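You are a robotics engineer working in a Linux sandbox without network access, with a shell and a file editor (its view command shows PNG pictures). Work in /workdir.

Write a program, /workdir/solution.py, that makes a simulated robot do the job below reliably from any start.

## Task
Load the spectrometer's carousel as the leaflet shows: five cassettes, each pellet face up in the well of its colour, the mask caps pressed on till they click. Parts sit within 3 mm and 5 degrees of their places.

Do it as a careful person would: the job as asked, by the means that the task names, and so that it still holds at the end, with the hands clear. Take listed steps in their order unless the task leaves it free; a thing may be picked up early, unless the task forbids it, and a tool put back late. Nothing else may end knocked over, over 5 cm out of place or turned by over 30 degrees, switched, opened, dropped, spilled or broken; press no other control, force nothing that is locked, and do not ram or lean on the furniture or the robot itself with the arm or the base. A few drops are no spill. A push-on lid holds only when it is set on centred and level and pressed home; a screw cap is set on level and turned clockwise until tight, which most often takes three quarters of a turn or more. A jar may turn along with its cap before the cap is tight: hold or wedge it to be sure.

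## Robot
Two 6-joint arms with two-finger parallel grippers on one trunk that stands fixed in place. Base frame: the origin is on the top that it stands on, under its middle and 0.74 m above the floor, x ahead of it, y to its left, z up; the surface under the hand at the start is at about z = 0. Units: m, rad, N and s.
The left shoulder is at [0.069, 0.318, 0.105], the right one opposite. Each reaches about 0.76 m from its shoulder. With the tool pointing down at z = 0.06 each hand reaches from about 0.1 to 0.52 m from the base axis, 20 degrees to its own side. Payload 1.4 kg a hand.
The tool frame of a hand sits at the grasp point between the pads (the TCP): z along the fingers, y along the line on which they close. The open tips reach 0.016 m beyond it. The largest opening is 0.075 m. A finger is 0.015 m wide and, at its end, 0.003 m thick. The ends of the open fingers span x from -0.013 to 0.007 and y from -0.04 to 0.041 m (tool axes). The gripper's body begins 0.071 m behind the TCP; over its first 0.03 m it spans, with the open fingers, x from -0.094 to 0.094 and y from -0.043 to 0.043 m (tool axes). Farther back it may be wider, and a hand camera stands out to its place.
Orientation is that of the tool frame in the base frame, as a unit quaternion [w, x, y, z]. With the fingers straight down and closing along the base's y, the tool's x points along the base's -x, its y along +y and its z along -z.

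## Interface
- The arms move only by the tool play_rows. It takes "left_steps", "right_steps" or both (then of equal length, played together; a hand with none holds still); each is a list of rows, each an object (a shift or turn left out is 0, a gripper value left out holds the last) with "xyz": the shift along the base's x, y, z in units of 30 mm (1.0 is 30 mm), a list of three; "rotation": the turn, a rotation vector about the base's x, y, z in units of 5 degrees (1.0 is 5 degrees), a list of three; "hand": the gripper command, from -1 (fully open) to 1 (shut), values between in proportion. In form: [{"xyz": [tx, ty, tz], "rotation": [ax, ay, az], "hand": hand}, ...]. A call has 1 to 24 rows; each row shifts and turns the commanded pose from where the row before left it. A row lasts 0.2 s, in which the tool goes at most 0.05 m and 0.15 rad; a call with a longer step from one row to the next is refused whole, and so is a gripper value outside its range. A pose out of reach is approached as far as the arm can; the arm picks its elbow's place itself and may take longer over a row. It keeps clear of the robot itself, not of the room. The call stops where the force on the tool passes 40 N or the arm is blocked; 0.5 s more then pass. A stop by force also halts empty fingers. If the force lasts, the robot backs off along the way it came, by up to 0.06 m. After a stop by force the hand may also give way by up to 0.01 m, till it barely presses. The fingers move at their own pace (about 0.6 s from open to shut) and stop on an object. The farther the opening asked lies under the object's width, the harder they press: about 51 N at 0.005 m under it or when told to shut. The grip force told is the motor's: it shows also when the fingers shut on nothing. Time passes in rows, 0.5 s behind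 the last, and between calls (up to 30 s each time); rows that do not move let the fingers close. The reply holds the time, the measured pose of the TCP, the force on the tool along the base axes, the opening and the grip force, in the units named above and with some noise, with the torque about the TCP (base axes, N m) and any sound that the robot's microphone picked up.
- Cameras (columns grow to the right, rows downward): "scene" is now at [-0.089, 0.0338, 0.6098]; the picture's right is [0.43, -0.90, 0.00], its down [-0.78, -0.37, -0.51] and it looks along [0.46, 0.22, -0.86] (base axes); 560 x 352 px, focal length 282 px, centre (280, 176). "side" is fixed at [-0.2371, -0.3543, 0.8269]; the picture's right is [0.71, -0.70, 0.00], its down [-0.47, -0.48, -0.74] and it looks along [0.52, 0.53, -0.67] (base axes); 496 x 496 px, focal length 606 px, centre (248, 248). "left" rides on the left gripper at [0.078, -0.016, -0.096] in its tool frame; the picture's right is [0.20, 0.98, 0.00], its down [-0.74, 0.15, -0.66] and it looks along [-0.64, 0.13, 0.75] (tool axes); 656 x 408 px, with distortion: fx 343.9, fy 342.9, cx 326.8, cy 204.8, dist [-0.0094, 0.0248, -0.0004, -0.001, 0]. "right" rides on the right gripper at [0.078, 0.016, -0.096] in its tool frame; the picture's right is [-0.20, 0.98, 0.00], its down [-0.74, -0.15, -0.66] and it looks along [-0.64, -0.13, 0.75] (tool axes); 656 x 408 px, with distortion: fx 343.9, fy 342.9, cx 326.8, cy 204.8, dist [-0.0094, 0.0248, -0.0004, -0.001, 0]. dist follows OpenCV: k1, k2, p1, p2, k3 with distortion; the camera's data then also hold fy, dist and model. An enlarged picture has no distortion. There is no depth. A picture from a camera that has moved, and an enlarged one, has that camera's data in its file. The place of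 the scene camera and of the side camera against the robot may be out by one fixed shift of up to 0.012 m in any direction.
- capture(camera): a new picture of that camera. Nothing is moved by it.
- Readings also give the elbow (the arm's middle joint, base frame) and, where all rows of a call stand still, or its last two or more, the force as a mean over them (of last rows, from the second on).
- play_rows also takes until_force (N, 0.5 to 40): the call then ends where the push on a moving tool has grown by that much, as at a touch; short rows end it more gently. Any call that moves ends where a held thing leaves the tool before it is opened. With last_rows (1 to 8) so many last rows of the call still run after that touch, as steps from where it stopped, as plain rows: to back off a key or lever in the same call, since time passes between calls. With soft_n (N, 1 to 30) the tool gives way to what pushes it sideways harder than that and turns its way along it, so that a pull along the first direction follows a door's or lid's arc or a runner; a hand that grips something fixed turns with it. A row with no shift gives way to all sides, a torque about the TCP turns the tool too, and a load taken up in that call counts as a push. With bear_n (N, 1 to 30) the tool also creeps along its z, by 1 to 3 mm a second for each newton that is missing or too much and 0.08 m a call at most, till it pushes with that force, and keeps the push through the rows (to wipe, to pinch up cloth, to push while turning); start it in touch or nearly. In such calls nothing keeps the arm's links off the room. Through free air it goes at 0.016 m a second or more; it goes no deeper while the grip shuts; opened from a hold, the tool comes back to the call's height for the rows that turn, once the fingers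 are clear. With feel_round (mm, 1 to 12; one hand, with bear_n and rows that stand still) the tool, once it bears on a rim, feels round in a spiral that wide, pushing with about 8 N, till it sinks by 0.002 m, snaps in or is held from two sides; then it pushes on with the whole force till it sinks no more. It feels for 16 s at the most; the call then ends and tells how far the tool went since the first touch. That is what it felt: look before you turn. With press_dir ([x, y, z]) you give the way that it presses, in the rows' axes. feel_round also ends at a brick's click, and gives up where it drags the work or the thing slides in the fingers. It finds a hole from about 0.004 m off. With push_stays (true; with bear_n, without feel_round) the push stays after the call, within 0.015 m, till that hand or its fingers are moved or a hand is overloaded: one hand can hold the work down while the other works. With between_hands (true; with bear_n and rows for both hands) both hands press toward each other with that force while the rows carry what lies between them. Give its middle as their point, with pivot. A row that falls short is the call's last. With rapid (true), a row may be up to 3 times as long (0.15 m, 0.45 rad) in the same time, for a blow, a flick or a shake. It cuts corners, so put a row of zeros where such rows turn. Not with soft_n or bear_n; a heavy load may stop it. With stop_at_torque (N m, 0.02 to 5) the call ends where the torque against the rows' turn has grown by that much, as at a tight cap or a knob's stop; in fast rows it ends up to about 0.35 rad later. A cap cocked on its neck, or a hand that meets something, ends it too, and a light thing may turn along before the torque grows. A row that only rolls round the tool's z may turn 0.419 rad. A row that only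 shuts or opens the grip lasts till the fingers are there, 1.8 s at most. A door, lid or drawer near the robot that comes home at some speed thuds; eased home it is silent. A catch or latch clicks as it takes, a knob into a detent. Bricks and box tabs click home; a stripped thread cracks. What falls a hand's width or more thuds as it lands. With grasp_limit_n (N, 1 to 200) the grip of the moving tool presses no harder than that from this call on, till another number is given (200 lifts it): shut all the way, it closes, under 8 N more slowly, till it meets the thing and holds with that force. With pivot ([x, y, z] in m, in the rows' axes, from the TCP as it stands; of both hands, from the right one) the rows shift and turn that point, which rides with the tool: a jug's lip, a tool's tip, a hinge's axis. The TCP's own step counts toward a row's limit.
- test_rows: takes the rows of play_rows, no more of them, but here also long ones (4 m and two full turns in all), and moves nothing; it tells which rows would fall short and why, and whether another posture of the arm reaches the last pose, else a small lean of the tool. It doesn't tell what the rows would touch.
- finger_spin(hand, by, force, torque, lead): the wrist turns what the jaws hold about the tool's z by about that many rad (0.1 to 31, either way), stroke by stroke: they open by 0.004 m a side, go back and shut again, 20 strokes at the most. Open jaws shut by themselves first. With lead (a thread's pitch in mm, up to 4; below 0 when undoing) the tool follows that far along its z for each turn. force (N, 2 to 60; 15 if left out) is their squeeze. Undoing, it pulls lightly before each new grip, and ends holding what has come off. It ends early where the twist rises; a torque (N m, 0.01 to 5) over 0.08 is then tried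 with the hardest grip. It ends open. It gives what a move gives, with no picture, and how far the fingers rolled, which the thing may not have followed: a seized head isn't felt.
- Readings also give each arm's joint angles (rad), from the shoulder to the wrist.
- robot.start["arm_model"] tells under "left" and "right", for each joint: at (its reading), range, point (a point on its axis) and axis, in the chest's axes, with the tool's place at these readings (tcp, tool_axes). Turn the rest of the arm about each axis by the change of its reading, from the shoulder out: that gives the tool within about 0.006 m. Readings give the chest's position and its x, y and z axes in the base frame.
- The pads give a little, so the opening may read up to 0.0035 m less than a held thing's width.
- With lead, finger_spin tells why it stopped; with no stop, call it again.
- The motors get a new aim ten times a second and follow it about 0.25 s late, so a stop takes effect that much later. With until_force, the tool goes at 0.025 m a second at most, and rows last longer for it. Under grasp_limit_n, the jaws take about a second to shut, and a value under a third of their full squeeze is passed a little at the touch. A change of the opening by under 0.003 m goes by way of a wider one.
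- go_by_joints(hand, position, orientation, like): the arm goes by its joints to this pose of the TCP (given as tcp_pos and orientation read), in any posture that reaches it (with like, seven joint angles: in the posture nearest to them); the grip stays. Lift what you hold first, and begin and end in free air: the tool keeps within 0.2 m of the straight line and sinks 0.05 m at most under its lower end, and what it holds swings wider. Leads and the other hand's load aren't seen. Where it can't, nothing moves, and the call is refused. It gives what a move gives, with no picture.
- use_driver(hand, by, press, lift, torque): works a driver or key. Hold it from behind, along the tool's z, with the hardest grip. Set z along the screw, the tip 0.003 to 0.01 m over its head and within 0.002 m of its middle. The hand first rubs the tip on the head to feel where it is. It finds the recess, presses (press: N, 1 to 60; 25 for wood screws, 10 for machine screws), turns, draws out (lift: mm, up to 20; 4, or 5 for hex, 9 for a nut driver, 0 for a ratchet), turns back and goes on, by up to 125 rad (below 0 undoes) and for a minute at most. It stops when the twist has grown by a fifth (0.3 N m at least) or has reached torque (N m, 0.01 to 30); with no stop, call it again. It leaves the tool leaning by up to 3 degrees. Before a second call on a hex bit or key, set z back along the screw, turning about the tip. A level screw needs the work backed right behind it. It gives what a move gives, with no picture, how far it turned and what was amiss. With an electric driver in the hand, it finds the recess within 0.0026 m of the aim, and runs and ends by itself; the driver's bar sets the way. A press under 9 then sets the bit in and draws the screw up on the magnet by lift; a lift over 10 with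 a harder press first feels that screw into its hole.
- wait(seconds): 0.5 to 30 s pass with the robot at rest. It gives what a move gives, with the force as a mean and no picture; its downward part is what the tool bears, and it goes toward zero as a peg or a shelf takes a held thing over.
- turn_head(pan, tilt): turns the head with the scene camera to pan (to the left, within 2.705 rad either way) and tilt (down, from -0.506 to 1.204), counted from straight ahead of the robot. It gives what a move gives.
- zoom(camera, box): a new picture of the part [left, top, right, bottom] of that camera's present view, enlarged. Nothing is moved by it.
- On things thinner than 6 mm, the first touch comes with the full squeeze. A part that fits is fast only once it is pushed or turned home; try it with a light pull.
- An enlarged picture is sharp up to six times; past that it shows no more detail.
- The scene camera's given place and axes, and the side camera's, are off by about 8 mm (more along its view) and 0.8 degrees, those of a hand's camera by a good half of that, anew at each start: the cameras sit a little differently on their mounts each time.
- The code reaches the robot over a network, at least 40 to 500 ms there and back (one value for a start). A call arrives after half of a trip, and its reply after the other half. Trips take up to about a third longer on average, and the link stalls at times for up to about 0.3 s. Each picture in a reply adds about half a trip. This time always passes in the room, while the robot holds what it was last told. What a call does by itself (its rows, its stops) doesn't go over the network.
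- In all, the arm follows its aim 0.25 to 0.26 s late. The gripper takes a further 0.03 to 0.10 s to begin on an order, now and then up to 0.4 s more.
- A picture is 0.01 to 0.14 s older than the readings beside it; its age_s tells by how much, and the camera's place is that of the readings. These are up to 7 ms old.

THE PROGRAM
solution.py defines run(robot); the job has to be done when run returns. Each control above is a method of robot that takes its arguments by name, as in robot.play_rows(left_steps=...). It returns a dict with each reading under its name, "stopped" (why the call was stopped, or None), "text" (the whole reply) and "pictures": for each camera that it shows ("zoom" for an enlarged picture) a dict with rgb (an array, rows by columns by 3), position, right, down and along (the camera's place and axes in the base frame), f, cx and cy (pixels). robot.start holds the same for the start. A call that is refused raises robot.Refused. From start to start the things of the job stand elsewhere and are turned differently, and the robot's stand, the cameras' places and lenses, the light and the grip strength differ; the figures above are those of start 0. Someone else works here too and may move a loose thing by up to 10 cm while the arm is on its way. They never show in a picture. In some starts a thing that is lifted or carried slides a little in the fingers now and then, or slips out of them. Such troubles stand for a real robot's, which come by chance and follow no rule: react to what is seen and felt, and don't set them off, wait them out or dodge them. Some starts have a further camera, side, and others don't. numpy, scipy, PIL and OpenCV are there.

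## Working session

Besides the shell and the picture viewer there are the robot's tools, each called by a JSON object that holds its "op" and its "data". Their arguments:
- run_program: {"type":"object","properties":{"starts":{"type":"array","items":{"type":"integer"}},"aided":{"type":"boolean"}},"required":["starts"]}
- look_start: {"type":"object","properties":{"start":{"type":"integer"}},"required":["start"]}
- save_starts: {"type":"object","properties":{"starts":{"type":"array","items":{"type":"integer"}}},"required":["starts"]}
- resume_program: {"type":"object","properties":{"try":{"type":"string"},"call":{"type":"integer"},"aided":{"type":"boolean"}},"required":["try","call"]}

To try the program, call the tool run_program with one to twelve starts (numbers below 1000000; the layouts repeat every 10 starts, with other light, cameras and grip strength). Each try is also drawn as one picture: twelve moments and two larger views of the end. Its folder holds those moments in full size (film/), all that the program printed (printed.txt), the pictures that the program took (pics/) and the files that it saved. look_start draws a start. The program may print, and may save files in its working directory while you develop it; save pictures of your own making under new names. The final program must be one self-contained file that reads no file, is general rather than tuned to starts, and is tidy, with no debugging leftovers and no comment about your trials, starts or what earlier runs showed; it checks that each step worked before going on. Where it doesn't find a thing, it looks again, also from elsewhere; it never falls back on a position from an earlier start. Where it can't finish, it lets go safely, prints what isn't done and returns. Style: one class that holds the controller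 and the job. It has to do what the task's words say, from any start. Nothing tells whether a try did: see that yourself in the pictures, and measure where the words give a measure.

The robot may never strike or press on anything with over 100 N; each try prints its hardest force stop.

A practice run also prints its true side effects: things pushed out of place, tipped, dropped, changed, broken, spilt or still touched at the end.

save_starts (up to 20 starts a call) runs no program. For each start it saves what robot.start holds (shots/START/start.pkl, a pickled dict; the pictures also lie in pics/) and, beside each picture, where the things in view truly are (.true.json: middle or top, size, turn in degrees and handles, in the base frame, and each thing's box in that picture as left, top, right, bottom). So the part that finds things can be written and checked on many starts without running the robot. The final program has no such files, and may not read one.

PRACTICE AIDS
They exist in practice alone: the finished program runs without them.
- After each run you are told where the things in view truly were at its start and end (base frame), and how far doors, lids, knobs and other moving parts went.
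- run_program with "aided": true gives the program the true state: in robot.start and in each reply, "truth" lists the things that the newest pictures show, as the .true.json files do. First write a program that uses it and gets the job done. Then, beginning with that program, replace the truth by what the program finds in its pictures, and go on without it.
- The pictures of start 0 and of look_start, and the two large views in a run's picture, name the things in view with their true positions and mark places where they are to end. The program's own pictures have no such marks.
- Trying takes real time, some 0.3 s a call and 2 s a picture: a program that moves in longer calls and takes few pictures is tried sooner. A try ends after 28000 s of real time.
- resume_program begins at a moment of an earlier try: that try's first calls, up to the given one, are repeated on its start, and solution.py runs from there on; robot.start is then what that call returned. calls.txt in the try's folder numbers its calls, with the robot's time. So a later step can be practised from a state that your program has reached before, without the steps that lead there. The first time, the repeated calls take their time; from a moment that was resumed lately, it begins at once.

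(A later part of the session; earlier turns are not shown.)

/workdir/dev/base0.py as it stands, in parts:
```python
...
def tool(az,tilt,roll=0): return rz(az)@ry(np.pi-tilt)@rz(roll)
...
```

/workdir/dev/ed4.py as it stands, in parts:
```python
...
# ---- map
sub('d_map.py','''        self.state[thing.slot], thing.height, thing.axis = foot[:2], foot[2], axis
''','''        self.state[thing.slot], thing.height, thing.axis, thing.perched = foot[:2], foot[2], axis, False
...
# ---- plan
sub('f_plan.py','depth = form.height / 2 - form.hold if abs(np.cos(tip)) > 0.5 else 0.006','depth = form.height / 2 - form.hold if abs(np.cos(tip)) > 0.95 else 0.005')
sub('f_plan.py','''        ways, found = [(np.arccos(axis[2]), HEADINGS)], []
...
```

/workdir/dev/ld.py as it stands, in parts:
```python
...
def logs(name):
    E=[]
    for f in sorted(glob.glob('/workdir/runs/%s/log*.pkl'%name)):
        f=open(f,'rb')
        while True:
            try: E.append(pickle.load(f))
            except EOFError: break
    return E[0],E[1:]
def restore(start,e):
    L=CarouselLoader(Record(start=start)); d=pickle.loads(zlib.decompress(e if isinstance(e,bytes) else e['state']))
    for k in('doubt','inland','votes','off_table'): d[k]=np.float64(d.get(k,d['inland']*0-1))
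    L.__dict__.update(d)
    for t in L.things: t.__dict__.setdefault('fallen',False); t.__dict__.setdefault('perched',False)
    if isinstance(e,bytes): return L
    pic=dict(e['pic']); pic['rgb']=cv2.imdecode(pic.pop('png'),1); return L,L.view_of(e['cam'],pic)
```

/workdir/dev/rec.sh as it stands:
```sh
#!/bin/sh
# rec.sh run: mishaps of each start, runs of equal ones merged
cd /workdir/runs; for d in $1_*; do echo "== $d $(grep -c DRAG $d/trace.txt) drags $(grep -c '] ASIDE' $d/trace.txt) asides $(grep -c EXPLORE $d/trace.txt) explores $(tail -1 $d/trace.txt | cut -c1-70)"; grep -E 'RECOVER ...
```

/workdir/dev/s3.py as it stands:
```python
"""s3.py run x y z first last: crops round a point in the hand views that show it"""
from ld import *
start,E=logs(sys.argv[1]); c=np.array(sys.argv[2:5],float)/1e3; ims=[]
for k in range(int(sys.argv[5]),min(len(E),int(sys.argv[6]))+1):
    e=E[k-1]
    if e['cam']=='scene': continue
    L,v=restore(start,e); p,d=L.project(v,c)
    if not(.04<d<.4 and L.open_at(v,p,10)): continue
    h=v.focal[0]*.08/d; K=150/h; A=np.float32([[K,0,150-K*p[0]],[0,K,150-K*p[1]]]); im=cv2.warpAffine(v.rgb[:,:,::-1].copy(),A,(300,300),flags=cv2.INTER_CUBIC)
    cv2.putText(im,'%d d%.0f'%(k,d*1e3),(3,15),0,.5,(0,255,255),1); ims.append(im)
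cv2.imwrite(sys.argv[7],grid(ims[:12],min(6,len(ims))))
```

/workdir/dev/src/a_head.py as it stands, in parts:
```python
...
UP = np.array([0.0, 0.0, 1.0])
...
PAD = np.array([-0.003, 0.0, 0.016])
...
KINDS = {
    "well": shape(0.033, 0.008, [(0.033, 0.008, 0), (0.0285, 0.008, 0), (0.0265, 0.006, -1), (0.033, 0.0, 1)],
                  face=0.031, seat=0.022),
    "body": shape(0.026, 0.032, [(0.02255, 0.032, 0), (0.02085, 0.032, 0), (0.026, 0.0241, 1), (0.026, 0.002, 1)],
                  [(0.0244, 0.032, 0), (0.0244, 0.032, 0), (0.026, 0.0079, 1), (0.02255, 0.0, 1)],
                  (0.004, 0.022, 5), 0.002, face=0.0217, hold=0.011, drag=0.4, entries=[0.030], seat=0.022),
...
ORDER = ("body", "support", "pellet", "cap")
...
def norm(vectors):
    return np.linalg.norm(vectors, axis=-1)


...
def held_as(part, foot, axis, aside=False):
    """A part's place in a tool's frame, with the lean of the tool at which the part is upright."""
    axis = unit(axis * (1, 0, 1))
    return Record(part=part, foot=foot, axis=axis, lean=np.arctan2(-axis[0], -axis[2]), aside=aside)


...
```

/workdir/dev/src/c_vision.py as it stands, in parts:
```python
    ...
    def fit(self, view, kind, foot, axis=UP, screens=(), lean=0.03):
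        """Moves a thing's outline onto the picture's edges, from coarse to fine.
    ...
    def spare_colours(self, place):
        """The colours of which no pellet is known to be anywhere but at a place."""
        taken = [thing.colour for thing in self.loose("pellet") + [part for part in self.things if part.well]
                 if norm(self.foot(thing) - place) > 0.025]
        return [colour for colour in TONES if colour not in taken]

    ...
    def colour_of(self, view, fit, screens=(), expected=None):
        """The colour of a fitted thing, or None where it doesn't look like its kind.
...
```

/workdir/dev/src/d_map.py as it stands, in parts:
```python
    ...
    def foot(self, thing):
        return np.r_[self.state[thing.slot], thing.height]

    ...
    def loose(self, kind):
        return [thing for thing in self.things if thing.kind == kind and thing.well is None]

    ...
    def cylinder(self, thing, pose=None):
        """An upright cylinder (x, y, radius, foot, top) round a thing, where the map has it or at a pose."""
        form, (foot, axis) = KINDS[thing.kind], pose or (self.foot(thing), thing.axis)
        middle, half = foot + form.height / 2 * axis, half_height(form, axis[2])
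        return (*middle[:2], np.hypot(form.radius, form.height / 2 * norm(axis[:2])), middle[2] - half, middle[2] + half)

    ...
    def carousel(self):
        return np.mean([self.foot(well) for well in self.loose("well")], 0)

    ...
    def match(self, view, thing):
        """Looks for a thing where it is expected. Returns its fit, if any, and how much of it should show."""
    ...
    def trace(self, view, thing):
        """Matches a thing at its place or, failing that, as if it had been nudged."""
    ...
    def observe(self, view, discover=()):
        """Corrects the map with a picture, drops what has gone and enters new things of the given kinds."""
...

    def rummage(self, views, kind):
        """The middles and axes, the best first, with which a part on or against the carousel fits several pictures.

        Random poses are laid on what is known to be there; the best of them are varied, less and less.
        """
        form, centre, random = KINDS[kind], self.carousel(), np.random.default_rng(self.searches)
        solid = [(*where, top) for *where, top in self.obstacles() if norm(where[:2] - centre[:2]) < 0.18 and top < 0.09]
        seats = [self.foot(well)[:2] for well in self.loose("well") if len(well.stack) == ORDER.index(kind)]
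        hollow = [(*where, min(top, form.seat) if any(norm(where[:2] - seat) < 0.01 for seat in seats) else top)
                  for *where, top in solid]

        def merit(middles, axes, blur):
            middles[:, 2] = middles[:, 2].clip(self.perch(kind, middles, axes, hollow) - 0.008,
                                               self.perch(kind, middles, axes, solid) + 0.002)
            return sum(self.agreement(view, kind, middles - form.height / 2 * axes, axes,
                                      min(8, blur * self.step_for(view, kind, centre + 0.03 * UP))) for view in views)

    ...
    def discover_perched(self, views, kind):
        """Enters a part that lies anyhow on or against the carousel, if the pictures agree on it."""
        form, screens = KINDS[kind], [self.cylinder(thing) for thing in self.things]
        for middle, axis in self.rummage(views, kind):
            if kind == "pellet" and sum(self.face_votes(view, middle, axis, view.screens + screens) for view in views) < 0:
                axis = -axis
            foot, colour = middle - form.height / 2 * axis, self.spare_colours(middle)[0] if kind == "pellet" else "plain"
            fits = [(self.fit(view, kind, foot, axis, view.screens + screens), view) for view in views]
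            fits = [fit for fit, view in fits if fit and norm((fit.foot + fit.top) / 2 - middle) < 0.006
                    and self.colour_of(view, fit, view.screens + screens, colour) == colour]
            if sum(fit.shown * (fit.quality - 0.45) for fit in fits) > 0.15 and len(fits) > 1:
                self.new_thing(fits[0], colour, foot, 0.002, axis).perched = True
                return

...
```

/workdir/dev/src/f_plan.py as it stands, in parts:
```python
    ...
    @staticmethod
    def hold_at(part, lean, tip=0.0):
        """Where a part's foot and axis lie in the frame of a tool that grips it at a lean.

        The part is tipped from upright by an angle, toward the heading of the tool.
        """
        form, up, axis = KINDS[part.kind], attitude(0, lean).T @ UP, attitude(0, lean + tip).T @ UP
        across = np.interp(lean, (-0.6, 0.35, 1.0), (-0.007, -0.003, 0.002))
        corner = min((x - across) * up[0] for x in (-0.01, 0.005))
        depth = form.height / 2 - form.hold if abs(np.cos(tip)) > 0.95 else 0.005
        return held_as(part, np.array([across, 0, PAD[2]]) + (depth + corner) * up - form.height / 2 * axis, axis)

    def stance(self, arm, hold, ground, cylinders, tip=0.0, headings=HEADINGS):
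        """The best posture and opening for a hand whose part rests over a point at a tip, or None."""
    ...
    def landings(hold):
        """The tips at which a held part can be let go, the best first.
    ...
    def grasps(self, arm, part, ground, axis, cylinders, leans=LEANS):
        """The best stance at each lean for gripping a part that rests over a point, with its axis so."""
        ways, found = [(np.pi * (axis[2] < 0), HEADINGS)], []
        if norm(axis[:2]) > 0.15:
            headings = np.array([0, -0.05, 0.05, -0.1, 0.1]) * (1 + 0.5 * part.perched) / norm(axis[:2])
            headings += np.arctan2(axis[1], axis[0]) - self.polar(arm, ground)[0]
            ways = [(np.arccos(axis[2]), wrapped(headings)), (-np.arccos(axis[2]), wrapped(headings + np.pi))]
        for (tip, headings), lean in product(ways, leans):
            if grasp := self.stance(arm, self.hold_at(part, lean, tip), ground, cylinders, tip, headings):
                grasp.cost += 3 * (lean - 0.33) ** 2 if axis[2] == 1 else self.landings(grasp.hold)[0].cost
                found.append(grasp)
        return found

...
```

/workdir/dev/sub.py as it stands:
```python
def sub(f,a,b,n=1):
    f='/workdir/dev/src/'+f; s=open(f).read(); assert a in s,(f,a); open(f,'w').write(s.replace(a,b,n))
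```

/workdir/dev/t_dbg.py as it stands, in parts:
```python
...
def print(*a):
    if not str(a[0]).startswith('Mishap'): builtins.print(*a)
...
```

```bash
cd /workdir/dev; cp -r src src_v7; ./rec.sh 041 110 12; grep -h -A1 STIR ../runs/041_*/trace.txt | cut -c1-120 | head -50
```

```text
== 041_start90 0 drags 10 asides 8 explores [911 v123] END stacks [4, 4, 4, 4, 4] real 2151 sim 1440
  [181v29] the left arm stopped: dropped for practice 
  [288v42] !! stopped in row 9 (left hand): the held thing left the tool; the commanded pose is now the measured one | [] 
  [290v42] the left arm stopped: stopped in row 9 (left hand): the held thing left the tool; the commanded pose is now th 
  [413v56] the left arm stopped: dropped for practice 
  [690v89] !! stopped in row 10 (left hand): the held thing left the tool; the commanded pose is now the measured one | [ 
  [692v89] the left arm stopped: stopped in row 10 (left hand): the held thing left the tool; the commanded pose is now t 
== 041_start91 10 drags 18 asides 7 explores [1085 v134] END stacks [4, 4, 4, 4, 4] real 2601 sim 1764
  [407v51] the left arm stopped: dropped for practice 
  [418v53] no hand can get at a support 
  [508v69] a support lies otherwise than it seemed 
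  [535v73] a support isn't where it was 
  [797v104] the left arm stopped: it fell short 
  [860v111] !! None | ['heard: thud'] 
  [863v111] the left arm stopped: dropped for practice 
  [880v114] a cap isn't where it was 
== 041_start92 9 drags 18 asides 3 explores [1073 v130] END stacks [4, 4, 4, 4, 4] real 2723 sim 2064
  [118v23] a body isn't where it was 
  [343v47] the left arm stopped: dropped for practice 
  [393v55] a support lies otherwise than it seemed 
  [539v72] a support isn't where it was 
  [769v97] the pellet in the orange well doesn't sit right 
  [1026v125] !! None | ['heard: thud'] 
  [1029v125] the left arm stopped: dropped for practice 
== 041_start93 0 drags 15 asides 7 explores [920 v120] END stacks [4, 4, 4, 4, 4] real 2228 sim 1471
  [96v20] !! stopped in row 9 (left hand): the held thing left the tool; the commanded pose is now the measured one | [] 
  [98v20] the left arm stopped: stopped in row 9 (left hand): the held thing left the tool; the commanded pose is now th 
  [282v42] !! stopped in row 9 (left hand): the held thing left the tool; the commanded pose is now the measured one | [] 
  [284v42] the left arm stopped: stopped in row 9 (left hand): the held thing left the tool; the commanded pose is now th 
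  [447v63] the left arm stopped: dropped for practice 
  [535v76] a pellet isn't where it was 
  [575v80] the left arm stopped: dropped for practice 
  [714v99] the left arm stopped: it fell short 
== 041_start94 3 drags 9 asides 2 explores [788 v97] END stacks [4, 4, 4, 4, 4] real 1957 sim 1362
  [404v55] the left arm stopped: dropped for practice 
  [426v59] a support lies otherwise than it seemed 
  [482v66] !! None | ['heard: thud'] 
  [485v66] the left arm stopped: dropped for practice 
== 041_start95 4 drags 4 asides 3 explores [876 v96] END stacks [4, 4, 4, 4, 4] real 2163 sim 1484
  [155v25] the right arm stopped: dropped for practice 
  [208v32] the right arm stopped: it fell short x2
  [239v33] right hand would fall short: row 13 (row 13: the arm would meet the other arm; short by 0.049 m and 0.105 rad; 
  [381v47] the support in the fingers isn't recognised 
  [496v58] !! None | ['heard: thud'] 
  [499v58] the right arm stopped: dropped for practice 
  [651v75] !! stopped in row 9 (right hand): the held thing left the tool; the commanded pose is now the measured one | [ 
  [653v75] the right arm stopped: stopped in row 9 (right hand): the held thing left the tool; the commanded pose is now  
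== 041_start96 2 drags 4 asides 23 explores [731 v130] END stacks [2, 1, 2, 1, 1] real 1971 sim 1323
  [78v19] a body isn't where it was 
  [357v50] the left arm stopped: dropped for practice 
  [384v55] no hand can get at a support x11
== 041_start97 3 drags 12 asides 6 explores [994 v121] END stacks [4, 4, 4, 4, 4] real 2320 sim 1612
  [255v34] the left arm stopped: dropped for practice 
  [504v62] the fingers missed a pellet 
  [520v65] a pellet isn't where it was 
  [671v81] the left arm stopped: dropped for practice 
  [727v90] !! stopped in row 14 (left hand): the held thing left the tool; the commanded pose is now the measured one | [ 
  [729v90] the left arm stopped: stopped in row 14 (left hand): the held thing left the tool; the commanded pose is now t 
  [789v99] a cap isn't where it was 
== 041_start98 2 drags 7 asides 10 explores [696 v81] END stacks [0, 1, 1, 1, 0] real 1957 sim 1308
  [159v25] the left arm stopped: dropped for practice 
  [241v39] the fingers missed a body 
  [396v59] the body didn't go in x11
  [676v79] the body in the fingers isn't recognised 
== 041_start99 3 drags 12 asides 6 explores [938 v127] END stacks [4, 4, 4, 4, 4] real 2245 sim 1532
  [340v48] a pellet isn't where it was 
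  [442v59] the right arm stopped: dropped for practice 
  [535v75] a pellet lies otherwise than it seemed x2
  [654v90] !! None | ['heard: thud'] 
  [657v90] the right arm stopped: dropped for practice 
[772 v96]   STIR 0.008 moved [-0.1 -0.6 -0. ] snap False
[773 v96]   STIR 0.016 moved [-0.2  0.3 -0.1] snap False
[776 v96]    ~ play_rows ['heard: snap']
```

```bash
cd /workdir/runs; sed -n '/DROP/,$p' 041_start96/trace.txt | grep -v lookouts | cut -c1-200 | head -70
```

```text
[355 v50] DROP support from [365.1 204.6 125.2] carousel [362.8 274.3  22. ]
[357 v50] RECOVER RuntimeError: the left arm stopped: dropped for practice
[358 v50] EXPLORE ['support']
[358 v50] OVERLOOK
[364 v51]   look left seen 8 new [] lost [] missing ['support']
[364 v51]   after drop [433. 261.  46.] 0; [396. 335.  46.] 0; [674. 576.  20.] 0; [675. 379.  20.] 0; [382. 250.  43.] 83
[369 v52]   look left seen 6 new [] lost [] missing ['support']
[374 v53]   look left seen 6 new [] lost [] missing ['support']
[379 v54]   look left seen 6 new [] lost [] missing ['support']
[384 v55]   look left seen 4 new [] lost [] missing ['support']
[384 v55]   perched support in 5 views: ['support[399.  250.7]~[-1.   0.   0.1] z 23 axis [-99.   2.  12.]'] 11s
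[384 v55] RECOVER RuntimeError: no hand can get at a support
[384 v55] EXPLORE ['cap', 'support']
[384 v55] OVERLOOK
[390 v56]   look left seen 9 new [] lost [] missing ['cap', 'support']
[395 v57]   look left seen 6 new ['support[673.1 577.7]'] lost [] missing ['cap', 'support']
[400 v58]   look left seen 6 new ['support[675.2 380.6]'] lost [] missing ['cap', 'support']
[405 v59]   look left seen 5 new [] lost [] missing ['cap', 'support']
[405 v59]   perched support in 4 views: ['support[399.1 251.5]~[-1.  -0.   0.1] z 22 axis [-99.  -2.  14.]'] 10s
[405 v59] EXPLORE ['cap']
[410 v60]   look left seen 4 new [] lost [] missing ['cap']
[410 v60] EXPLORE ['cap']
[420 v61]   look scene seen 6 new  lost [] missing ['cap']
[422 v62]   look scene seen 4 new  lost [] missing ['cap']
[424 v63]   look scene seen 0 new  lost [] missing ['cap']
[426 v64]   look scene seen 0 new  lost [] missing ['cap']
[428 v65]   look scene seen 10 new  lost [] missing ['cap']
[430 v66]   look scene seen 12 new  lost [] missing ['cap']
[432 v67]   look scene seen 0 new  lost [] missing ['cap']
[434 v68]   look scene seen 1 new  lost [] missing ['cap']
[436 v69]   look scene seen 4 new  lost [] missing []
[438 v70]   look scene seen 1 new  lost [] missing []
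[440 v71]   look scene seen 0 new  lost [] missing []
[441 v71] RECOVER RuntimeError: no hand can get at a support
[441 v71] EXPLORE ['cap', 'support']
[441 v71] OVERLOOK
[446 v72]   look left seen 10 new [] lost [] missing ['cap', 'support']
[451 v73]   look left seen 7 new ['support[673.3 380. ]'] lost [] missing ['cap', 'support']
[456 v74]   look left seen 6 new [] lost [] missing ['cap', 'support']
[461 v75]   look left seen 6 new ['support[674.  579.1]'] lost [] missing ['cap', 'support']
[461 v75]   perched support in 4 views: ['support[398.6 252.3]~[-1.  -0.   0.2] z 20 axis [-99.  -2.  16.]'] 11s
[461 v75] EXPLORE ['cap']
[467 v76]   look left seen 4 new [] lost [] missing ['cap']
[467 v76] EXPLORE ['cap']
[472 v77]   look left seen 1 new ['cap[-82.4  65.5]'] lost [] missing []
[472 v77] RECOVER RuntimeError: no hand can get at a support
[472 v77] EXPLORE ['cap', 'support']
[472 v77] OVERLOOK
[478 v78]   look left seen 9 new [] lost [] missing ['cap', 'support']
[483 v79]   look left seen 7 new ['support[672.7 578.3]'] lost [] missing ['cap', 'support']
[488 v80]   look left seen 5 new ['support[674.2 380.2]'] lost [] missing ['cap', 'support']
[493 v81]   look left seen 6 new [] lost [] missing ['cap', 'support']
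[493 v81]   perched support in 4 views: ['support[399.1 251.9]~[-1.  -0.   0.1] z 20 axis [-99.  -2.  14.]'] 14s
[493 v81] EXPLORE ['cap']
[499 v82]   look left seen 5 new ['cap[-81.4  66.5]'] lost [] missing []
[499 v82] RECOVER RuntimeError: no hand can get at a support
[499 v82] EXPLORE ['cap', 'support']
[499 v82] OVERLOOK
[504 v83]   look left seen 6 new [] lost [] missing ['cap', 'support']
[509 v84]   look left seen 8 new ['support[672.5 578.1]'] lost [] missing ['cap', 'support']
[514 v85]   look left seen 7 new ['support[674.4 380.3]'] lost [] missing ['cap', 'support']
[519 v86]   look left seen 6 new [] lost [] missing ['cap', 'support']
[519 v86]   perched support in 4 views: ['support[399.  251.6]~[-1.  -0.   0.1] z 22 axis [-99.  -1.  12.]'] 10s
[519 v86] EXPLORE ['cap']
[525 v87]   look left seen 6 new ['cap[-81.4  65.9]'] lost [] missing []
[525 v87] RECOVER RuntimeError: no hand can get at a support
[525 v87] EXPLORE ['cap', 'support']
[525 v87] OVERLOOK
[530 v88]   look left seen 9 new [] lost [] missing ['cap', 'support']
[535 v89]   look left seen 6 new ['support[673.6 380. ]'] lost [] missing ['cap', 'support']
```

```bash
cd /workdir/dev; export OMP_NUM_THREADS=1 OPENBLAS_NUM_THREADS=1; python3 s3.py 041_start96 399 251 43 51 59 /tmp/a.png; sed -n '/DROP/,$p' ../runs/041_start98/trace.txt | grep -v lookouts | cut -c1-200 | head -120 | grep -v settle
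```

```text
[157 v25] DROP body from [288.1 172.5  84.3] carousel [358.3 199.2  22. ]
[159 v25] RECOVER RuntimeError: the left arm stopped: dropped for practice
[160 v25] EXPLORE ['body']
[160 v25] OVERLOOK
[166 v26]   look left seen 14 new [] lost [] missing ['body']
[166 v26]   after drop [302. 170.  38.] 0; [433. 190.  38.] 0; [376. 133.  38.] 0; [396. 264.  38.] 0; [758. 478.  16.] 0
[171 v27]   look left seen 8 new [] lost [] missing ['body']
[176 v28]   look left seen 9 new [] lost [] missing ['body']
[181 v29]   look left seen 10 new [] lost [] missing ['body']
[186 v30]   look left seen 10 new [] lost [] missing ['body']
[186 v30]   perched body in 5 views: [] 13s
[186 v30] EXPLORE ['body']
[191 v31]   look left seen 10 new [] lost [] missing ['body']
[191 v31] EXPLORE ['body']
[201 v32]   look left seen 0 new [] lost [] missing ['body']
[201 v32] EXPLORE ['body']
[206 v33]   look left seen 9 new [] lost [] missing ['body']
[206 v33] EXPLORE ['body']
[206 v33] OVERLOOK
[211 v34]   look left seen 11 new [] lost [] missing ['body']
[216 v35]   look left seen 7 new [] lost [] missing ['body']
[221 v36]   look left seen 7 new [] lost [] missing ['body']
[226 v37]   look left seen 6 new [] lost [] missing ['body']
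[231 v38]   look left seen 11 new [] lost [] missing ['body']
[231 v38]   perched body in 5 views: ['body[412.9 191. ] z 44 axis [-12.   4.  99.]'] 16s
[231 v38] PICK left body[412.9 191. ] cost 4.5 lean 0.90 open 66 q [-21. -16. 143.  -5. -10. -13.] ASIDE
[237 v39]   look left seen 3 new [] lost [] missing []
[237 v39]   sight [0. 0. 0.] q 0.67 truth[433. 190.  38.] tilt 0
[241 v39] RECOVER RuntimeError: the fingers missed a body
[242 v39] EXPLORE ['body']
[242 v39] OVERLOOK
[249 v40]   look left seen 11 new [] lost [] missing ['body']
[254 v41]   look left seen 10 new [] lost [] missing ['body']
[259 v42]   look left seen 11 new [] lost [] missing ['body']
[264 v43]   look left seen 9 new [] lost [] missing ['body']
[269 v44]   look left seen 9 new [] lost [] missing ['body']
[269 v44]   perched body in 5 views: [] 14s
[269 v44] EXPLORE ['body']
[274 v45]   look left seen 9 new [] lost [] missing ['body']
[274 v45] EXPLORE ['body']
[274 v45] CALIBRATE right
[283 v46]   look right seen 14 new [] lost [] missing ['body']
[288 v47]   look right seen 13 new [] lost [] missing ['body']
[293 v48]   look right seen 13 new [] lost [] missing ['body']
[302 v49]   look right seen 15 new [] lost [] missing ['body']
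[302 v49]   base [ 3.3 -3.1  0.8] off [-0.3  0.2  0.1  2.8 -0.4 -3.1] mount [-0.9  0.9 -0.4]
[308 v50]   look right seen 0 new [] lost [] missing ['body']
[308 v50] EXPLORE ['body']
[313 v51]   look right seen 0 new [] lost [] missing ['body']
[313 v51] EXPLORE ['body']
[322 v52]   look left seen 15 new [] lost [] missing ['body']
[322 v52] DRAG left body[751.3 476.1] cost 20.3 lean 1.00 open 0 q [12. 66. 47.  4. -2. 85.] F3 stroke [-32.8 -22.9  -0. ] truth[758. 478.  16.] tilt 0
[328 v53]   look left seen 1 new [] lost [] missing ['body']
[328 v53]   sight [1.2 0.8 0. ] q 0.86 truth[758. 478.  16.] tilt 0
[331 v53]   dragged truth[726. 460.  16.] tilt 0
[331 v53] DRAG left body[729.6 460.8] cost 19.8 lean 0.95 open 0 q [11. 60. 56.  3. -2. 84.] F3 stroke [-38.8  -9.8  -0. ] truth[726. 460.  16.] tilt 0
[336 v54]   look left seen 1 new [] lost [] missing ['body']
[336 v54]   sight [-7.4 -3.6  0. ] q 0.95 truth[726. 460.  16.] tilt 0
[340 v54]   dragged truth[688. 452.  16.] tilt 0
[340 v54] PICK left body[695.  450.4] cost 5.1 lean 0.80 open 66 q [ 13.  55.  56.  18.  -7. -12.] ASIDE
[346 v55]   look left seen 1 new [] lost [] missing ['body']
[346 v55]   sight [-11.6   1.3   0. ] q 0.88 truth[688. 452.  16.] tilt 0
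[356 v55]   held w 50.8 foot err [-0.5  0.  -0.6]
[356 v55] ASIDE
[356 v55]   spot [530. 430.   0.] axis [0. 0. 1.] fall 0.00 lean 0.80 0.3s
[361 v56]   look left seen 1 new [] lost [] missing ['body']
[367 v57]   look left seen 2 new [] lost [] missing ['body']
[367 v57] PICK left body[527.5 428.9] cost 0.3 lean 0.30 open 66 q [17. 38. 74. 44.  1. -3.]
[372 v58]   look left seen 3 new [] lost [] missing ['body']
[372 v58]   sight [ 0.4 -0.1  0. ] q 0.91 truth[533. 430.  16.] tilt 0
[377 v58]   held w 49.6 foot err [-0.8  0.   0.2]
[377 v58] INSERT body white well[296.  167.3]
[382 v59]   look left seen 10 new [] lost [] missing ['body']
[382 v59]   hold dfoot [-0.1  0.   0. ] daxis [ 0.  0. -0.] at [294.3 166.2  73.3] truth[300. 169.  73.] tilt 0
[393 v59]   entered [ 0.5 -1.3 25.8] (mouth 8)
[396 v59]   seated [ 1.8 -1.5 31.4] snap False F [-0.2, -1.4, 2.4] truth[302. 169.  38.] tilt 0
[396 v59] RECOVER RuntimeError: the body didn't go in
[397 v59] INSERT body white well[296.  167.3]
[402 v60]   look left seen 10 new [] lost [] missing ['body']
[402 v60]   hold dfoot [ 1.2  0.1 -0.8] daxis [-2.8  0.   0.9] at [296.4 167.   74.1] truth[302. 169.  74.] tilt 3
[413 v60]   entered [ 5.4 -1.7 26.2] (mouth 8)
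[416 v60]   seated [11.3 -4.9 31.5] snap False F [2.0, 1.4, 3.6] truth[302. 169.  38.] tilt 0
[416 v60] RECOVER RuntimeError: the body didn't go in
[417 v60] INSERT body white well[295.9 167.3]
[422 v61]   look left seen 8 new [] lost [] missing ['body']
[422 v61]   hold dfoot [ 2.  -0.  -1.2] daxis [-4.7  0.   1.9] at [296.8 165.3  74.5] truth[303. 167.  74.] tilt 5
[433 v61]   entered [ 8.7 -9.1 26.2] (mouth 8)
[436 v61]   seated [ 20.3 -15.1  31.2] snap False F [0.0, 0.4, 3.7] truth[302. 169.  38.] tilt 0
[436 v61] RECOVER RuntimeError: the body didn't go in
[437 v61] ASIDE
[437 v61]   spot [330. 400.   0.] axis [0. 0. 1.] fall 0.00 lean 0.44 0.4s
[442 v62]   look left seen 2 new [] lost [] missing ['body']
[448 v63]   look left seen 5 new [] lost [] missing ['body']
[448 v63] PICK left body[335.1 398.2] cost 0.4 lean 0.30 open 66 q [ 22.  -3. 129.  31.   1.  -3.]
[453 v64]   look left seen 4 new [] lost [] missing ['body']
[453 v64]   sight [0.  0.1 0. ] q 0.96 truth[341. 400.  16.] tilt 0
[465 v64]   held w 49.8 foot err [-1.4 -0.   0.7]
[465 v64] INSERT body white well[295.7 167.3]
[470 v65]   look left seen 10 new [] lost [] missing ['body']
[470 v65]   hold dfoot [-0.   0.2  0.1] daxis [ 0.2  0.  -0.1] at [295.  166.1  72.5] truth[301. 169.  73.] tilt 1
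[481 v65]   entered [ 2.  -1.2 25.5] (mouth 8)
[484 v65]   seated [ 3.9 -1.2 31.4] snap False F [1.1, -0.8, 4.2] truth[302. 169.  38.] tilt 0
[484 v65] RECOVER RuntimeError: the body didn't go in
[485 v65] INSERT body white well[295.7 167.3]
[490 v66]   look left seen 10 new [] lost [] missing ['body']
[490 v66]   hold dfoot [ 1.4  0.1 -0.9] daxis [-3.2  0.   1.1] at [296.6 163.8  73.8] truth[303. 166.  74.] tilt 3
```

View /tmp/a.png

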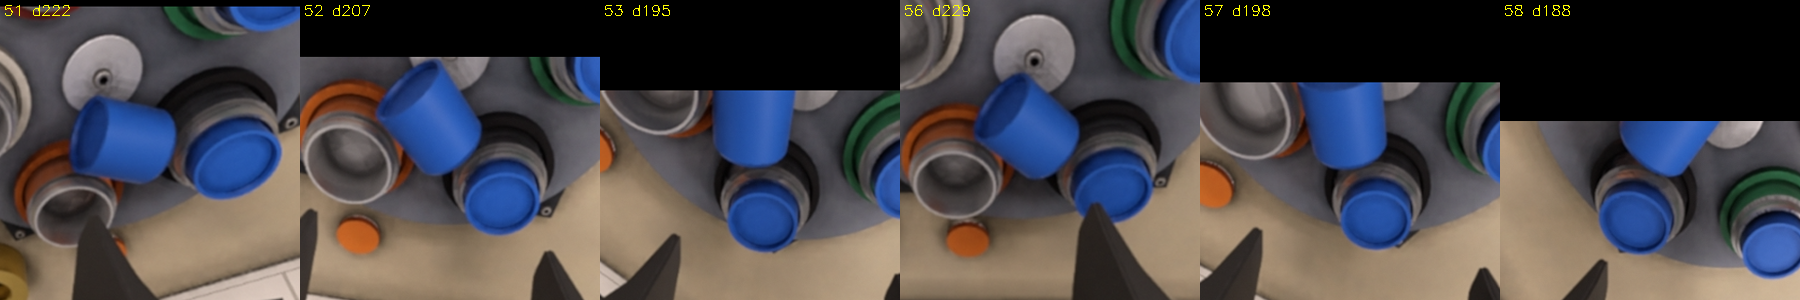

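```bash
cd /workdir/dev; export OMP_NUM_THREADS=1 OPENBLAS_NUM_THREADS=1; cat > ed7.py <<'E'
from sub import sub
sub('f_plan.py','''    def hold_at(part, lean, tip=0.0):
        """Where a part's foot and axis lie in the frame of a tool that grips it at a lean.

        The part is tipped from upright by an angle, toward the heading of the tool.
        """''','''    def hold_at(part, lean, tip=0.0, along=0.0, higher=0.0):
        """Where a part's foot and axis lie in the frame of a tool that grips it at a lean.

        The part is tipped from upright by an angle, toward the heading of the tool. The grip may lie
        off the usual place, by a share of its height along it or by some length higher.
        """''')
sub('f_plan.py','''        return held_as(part, np.array([across, 0, PAD[2]]) + (depth + corner) * up - form.height / 2 * axis, axis)''',
'''        middle = np.array([across, 0, PAD[2]]) + (depth + corner - higher) * up
        return held_as(part, middle - (0.5 + along) * form.height * axis, axis)''')
sub('f_plan.py','''        for (tip, headings), lean in product(ways, leans):
            if grasp := self.stance(arm, self.hold_at(part, lean, tip), ground, cylinders, tip, headings):
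                grasp.cost += 3 * (lean - 0.33) ** 2 if axis[2] == 1 else self.landings(grasp.hold)[0].cost
                found.append(grasp)''','''        offsets = product((0, -0.2, 0.2), (0, 0.006)) if part.perched and abs(axis[2]) < 0.7 else [(0, 0)]
        for (tip, headings), lean, (along, higher) in product(ways, leans, offsets):
            if grasp := self.stance(arm, self.hold_at(part, lean, tip, along, higher), ground, cylinders, tip, headings):
                grasp.cost += 3 * (lean - 0.33) ** 2 if axis[2] == 1 else self.landings(grasp.hold)[0].cost
                grasp.cost += 10 * abs(along) + 500 * higher
                found.append(grasp)''')
sub('d_map.py','''        for middle, axis in self.rummage(views, kind):
''','''        seated = [(np.r_[seat, form.seat + form.height / 2], way) for seat in self.open_seats(kind) for way in (UP, -UP)]
        for middle, axis in [*seated, *self.rummage(views, kind)]:
''')
sub('d_map.py','''        seats = [self.foot(well)[:2] for well in self.loose("well") if len(well.stack) == ORDER.index(kind)]
''','''        seats = self.open_seats(kind)
''')
sub('d_map.py','''    def rummage(self, views, kind):''','''    def open_seats(self, kind):
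        return [self.foot(well)[:2] for well in self.loose("well") if len(well.stack) == ORDER.index(kind)]

    def rummage(self, views, kind):''')
E
python3 ed7.py; cat > u6.py <<'E'
"""u6.py: all overlooks of a run: the scores of the candidates"""
from ld import *
import re
for run in sys.argv[1:]:
    start,E=logs(run); T=open('/workdir/runs/%s/trace.txt'%run).read().split('\n'); n=0
    for l in T:
        m=re.match(r'\[\d+ v(\d+)\]   perched (\w+) in (\d) views',l)
        if not m or n>=2: continue
        n+=1; k,kind,c=int(m[1]),m[2],int(m[3]); V=[]
        for j in range(k-c+1,k+1):
            L,v=restore(start,E[j-1]); L.observe(v); V.append(v)
        form=KINDS[kind]; S=[L.cylinder(t) for t in L.things]; cc=L.carousel()
        print(run,l[:150]); print('   truth',[(np.array(t['centre'])*1e3,t['tilt']) for t in E[k-1]['truth'] if t['name'].endswith(kind) and norm((t['centre']-cc)[:2])<.15])
        C=[(np.r_[seat, form.seat + form.height / 2], way) for seat in L.open_seats(kind) for way in (UP, -UP)]+list(L.rummage(V,kind))[:2]
        for m,a in C:
            F=[L.fit(v,kind,m-form.height/2*a,a,v.screens+S) for v in V]
            G=[f for f,v in zip(F,V) if f and norm((f.foot+f.top)/2-m)<.006 and L.colour_of(v,f,v.screens+S,'plain' if kind!='pellet' else L.spare_colours(m)[0])]
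            print('  ',m*1e3,'tilt %.0f'%np.degrees(np.arccos(a[2])),'score %.2f'%sum(f.shown*(f.quality-.45) for f in G),' | '.join('q%.2f s%.2f d%.0f %s'%(f.quality,f.shown,norm((f.foot+f.top)/2-m)*1e3,(L.colour_of(v,f,v.screens+S) or '-')[0]) if f else '--' for f,v in zip(F,V)))
E
grep -h "perched" ../runs/041_*/trace.txt -H | grep -v start96 | cut -c9-170; python3 u5.py support:041_start96:51,52,53,54,55 cap:040_start89:88,89,108,120 & python3 u6.py 041_start98; wait
```

```text
041_start90/trace.txt:[441 v61]   perched support in 5 views: ['support[307.5 366.5] z 41 axis [-51. -46.  73.]'] 15s
041_start90/trace.txt:[718 v94]   perched cap in 5 views: [] 11s
041_start91/trace.txt:[443 v58]   perched support in 5 views: [] 12s
041_start91/trace.txt:[479 v65]   perched support in 5 views: ['support[438.4 162.9]~[0.4 0.9 0. ] z 24 axis [38. 93.  0.]'] 18s
041_start92/trace.txt:[364 v51]   perched support in 4 views: ['support[407.5 201.4] z 21 axis [-16.   7.  98.]'] 9s
041_start93/trace.txt:[601 v85]   perched pellet in 5 views: ['black pellet[364.9 343. ] z 58 axis [-18.  -9.  98.]'] 8s
041_start97/trace.txt:[698 v86]   perched cap in 5 views: [] 14s
041_start97/trace.txt:[756 v95]   perched cap in 5 views: ['cap[383.1  98.4]~[-0.4  0.9  0.3] z 39 axis [-36.  87.  33.]'] 13s
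041_start98/trace.txt:[186 v30]   perched body in 5 views: [] 13s
041_start98/trace.txt:[231 v38]   perched body in 5 views: ['body[412.9 191. ] z 44 axis [-12.   4.  99.]'] 16s
041_start98/trace.txt:[269 v44]   perched body in 5 views: [] 14s
041_start99/trace.txt:[469 v64]   perched pellet in 5 views: [] 9s
041_start99/trace.txt:[505 v71]   perched pellet in 5 views: ['green pellet[ 439.7 -211.7]~[ 0.1  0.2 -1. ] z 22 axis [  6.  23. -97.]'] 10s
support:041_start96:51,52,53,54,55 16.7s
   truth [(array([382., 250.,  43.]), 83)]
   [379.7 251.1  44.5] tilt 83 az 179 q0.71 s0.95 d1 p | q0.71 s0.92 d1 p | q1.00 s0.28 d1 p | q1.00 s0.18 d0 p | --
   [381.  250.6  41.6] tilt 84 az -179 q0.72 s0.95 d4 p | q0.72 s0.92 d4 p | q1.00 s0.28 d2 p | q1.00 s0.18 d1 p | --
   [378.  250.9  44.2] tilt 95 az 2 q0.62 s0.95 d1 p | q0.46 s0.90 d0 p | q0.83 s0.34 d1 p | q1.00 s0.17 d3 p | --
   FOUND plain [379.7 251.1  22.7] [-99.   2.  12.] None 0.9s
cap:040_start89:88,89,108,120 13.4s
   truth []
   [ 428.7 -222.9   53.3] tilt 71 az 25 q0.94 s0.17 d2 p | q0.88 s0.25 d6 p | q0.72 s0.70 d1 p | q0.51 s0.61 d1 p
   [ 428.  -223.6   54.1] tilt 70 az 24 q0.94 s0.17 d3 p | q0.85 s0.25 d7 p | q0.74 s0.70 d1 p | q0.54 s0.61 d2 p
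   [ 428.3 -221.5   52.1] tilt 69 az 24 q0.94 s0.17 d2 p | q0.92 s0.25 d5 p | q0.72 s0.70 d3 p | q0.51 s0.61 d1 p
   FOUND plain [ 428.7 -222.9   22.5] [86. 40. 33.] right cost 17.7 lean 0.30 hold lean 1.53 open 62 0.8s
041_start98 [186 v30]   perched body in 5 views: [] 13s
   truth [(array([302., 170.,  38.]), 0), (array([433., 190.,  38.]), 0), (array([376., 133.,  38.]), 0), (array([396., 264.,  38.]), 0)]
   [295.8 167.1  38. ] tilt 0 score 0.40 q0.95 s0.80 d1 p | -- | -- | -- | q0.43 s0.12 d2 p
   [295.8 167.1  38. ] tilt 180 score 0.00 q0.57 s0.66 d11 p | -- | -- | -- | q0.88 s0.14 d2 -
   [308.6 248.7  38. ] tilt 0 score -0.14 -- | -- | -- | q0.28 s0.52 d3 - | q0.28 s0.80 d5 p
   [308.6 248.7  38. ] tilt 180 score 0.00 -- | -- | -- | q0.53 s0.47 d8 p | q0.47 s0.88 d13 p
   [418.  188.2  65.9] tilt 158 score -0.25 q0.30 s0.85 d4 p | q0.30 s0.78 d4 p | q0.45 s0.80 d9 p | q0.35 s0.68 d9 p | q0.34 s0.53 d6 p
   [418.  188.1  66.3] tilt 157 score -0.23 q0.34 s0.84 d6 p | q0.34 s0.81 d4 p | q0.46 s0.80 d6 p | q0.37 s0.66 d8 p | q0.36 s0.51 d3 p
041_start98 [231 v38]   perched body in 5 views: ['body[412.9 191. ] z 44 axis [-12.   4.  99.]'] 16s
   truth [(array([302., 170.,  38.]), 0), (array([433., 190.,  38.]), 0), (array([376., 133.,  38.]), 0), (array([396., 264.,  38.]), 0)]
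   [295.8 167.2  38. ] tilt 0 score 0.48 q0.97 s0.81 d1 p | q0.57 s0.48 d2 p | -- | -- | --
   [295.8 167.2  38. ] tilt 180 score 0.15 q0.89 s0.62 d21 p | q0.80 s0.42 d5 p | -- | -- | --
   [308.5 248.7  38. ] tilt 0 score 0.00 -- | -- | -- | q0.40 s0.17 d2 - | q0.37 s0.88 d12 p
   [308.5 248.7  38. ] tilt 180 score 0.00 q0.86 s0.12 d7 - | -- | -- | q0.12 s0.14 d3 - | q0.40 s0.69 d6 p
   [364.1 146.6  63.3] tilt 9 score 0.12 q0.45 s0.97 d3 p | q0.55 s0.97 d4 p | q0.53 s0.93 d6 p | q0.32 s0.38 d2 p | --
   [410.9 191.6  62.7] tilt 7 score 0.23 q0.52 s0.41 d8 p | q0.54 s0.97 d7 p | q0.67 s0.97 d3 p | q0.47 s0.97 d4 p | q0.29 s0.94 d6 p
```

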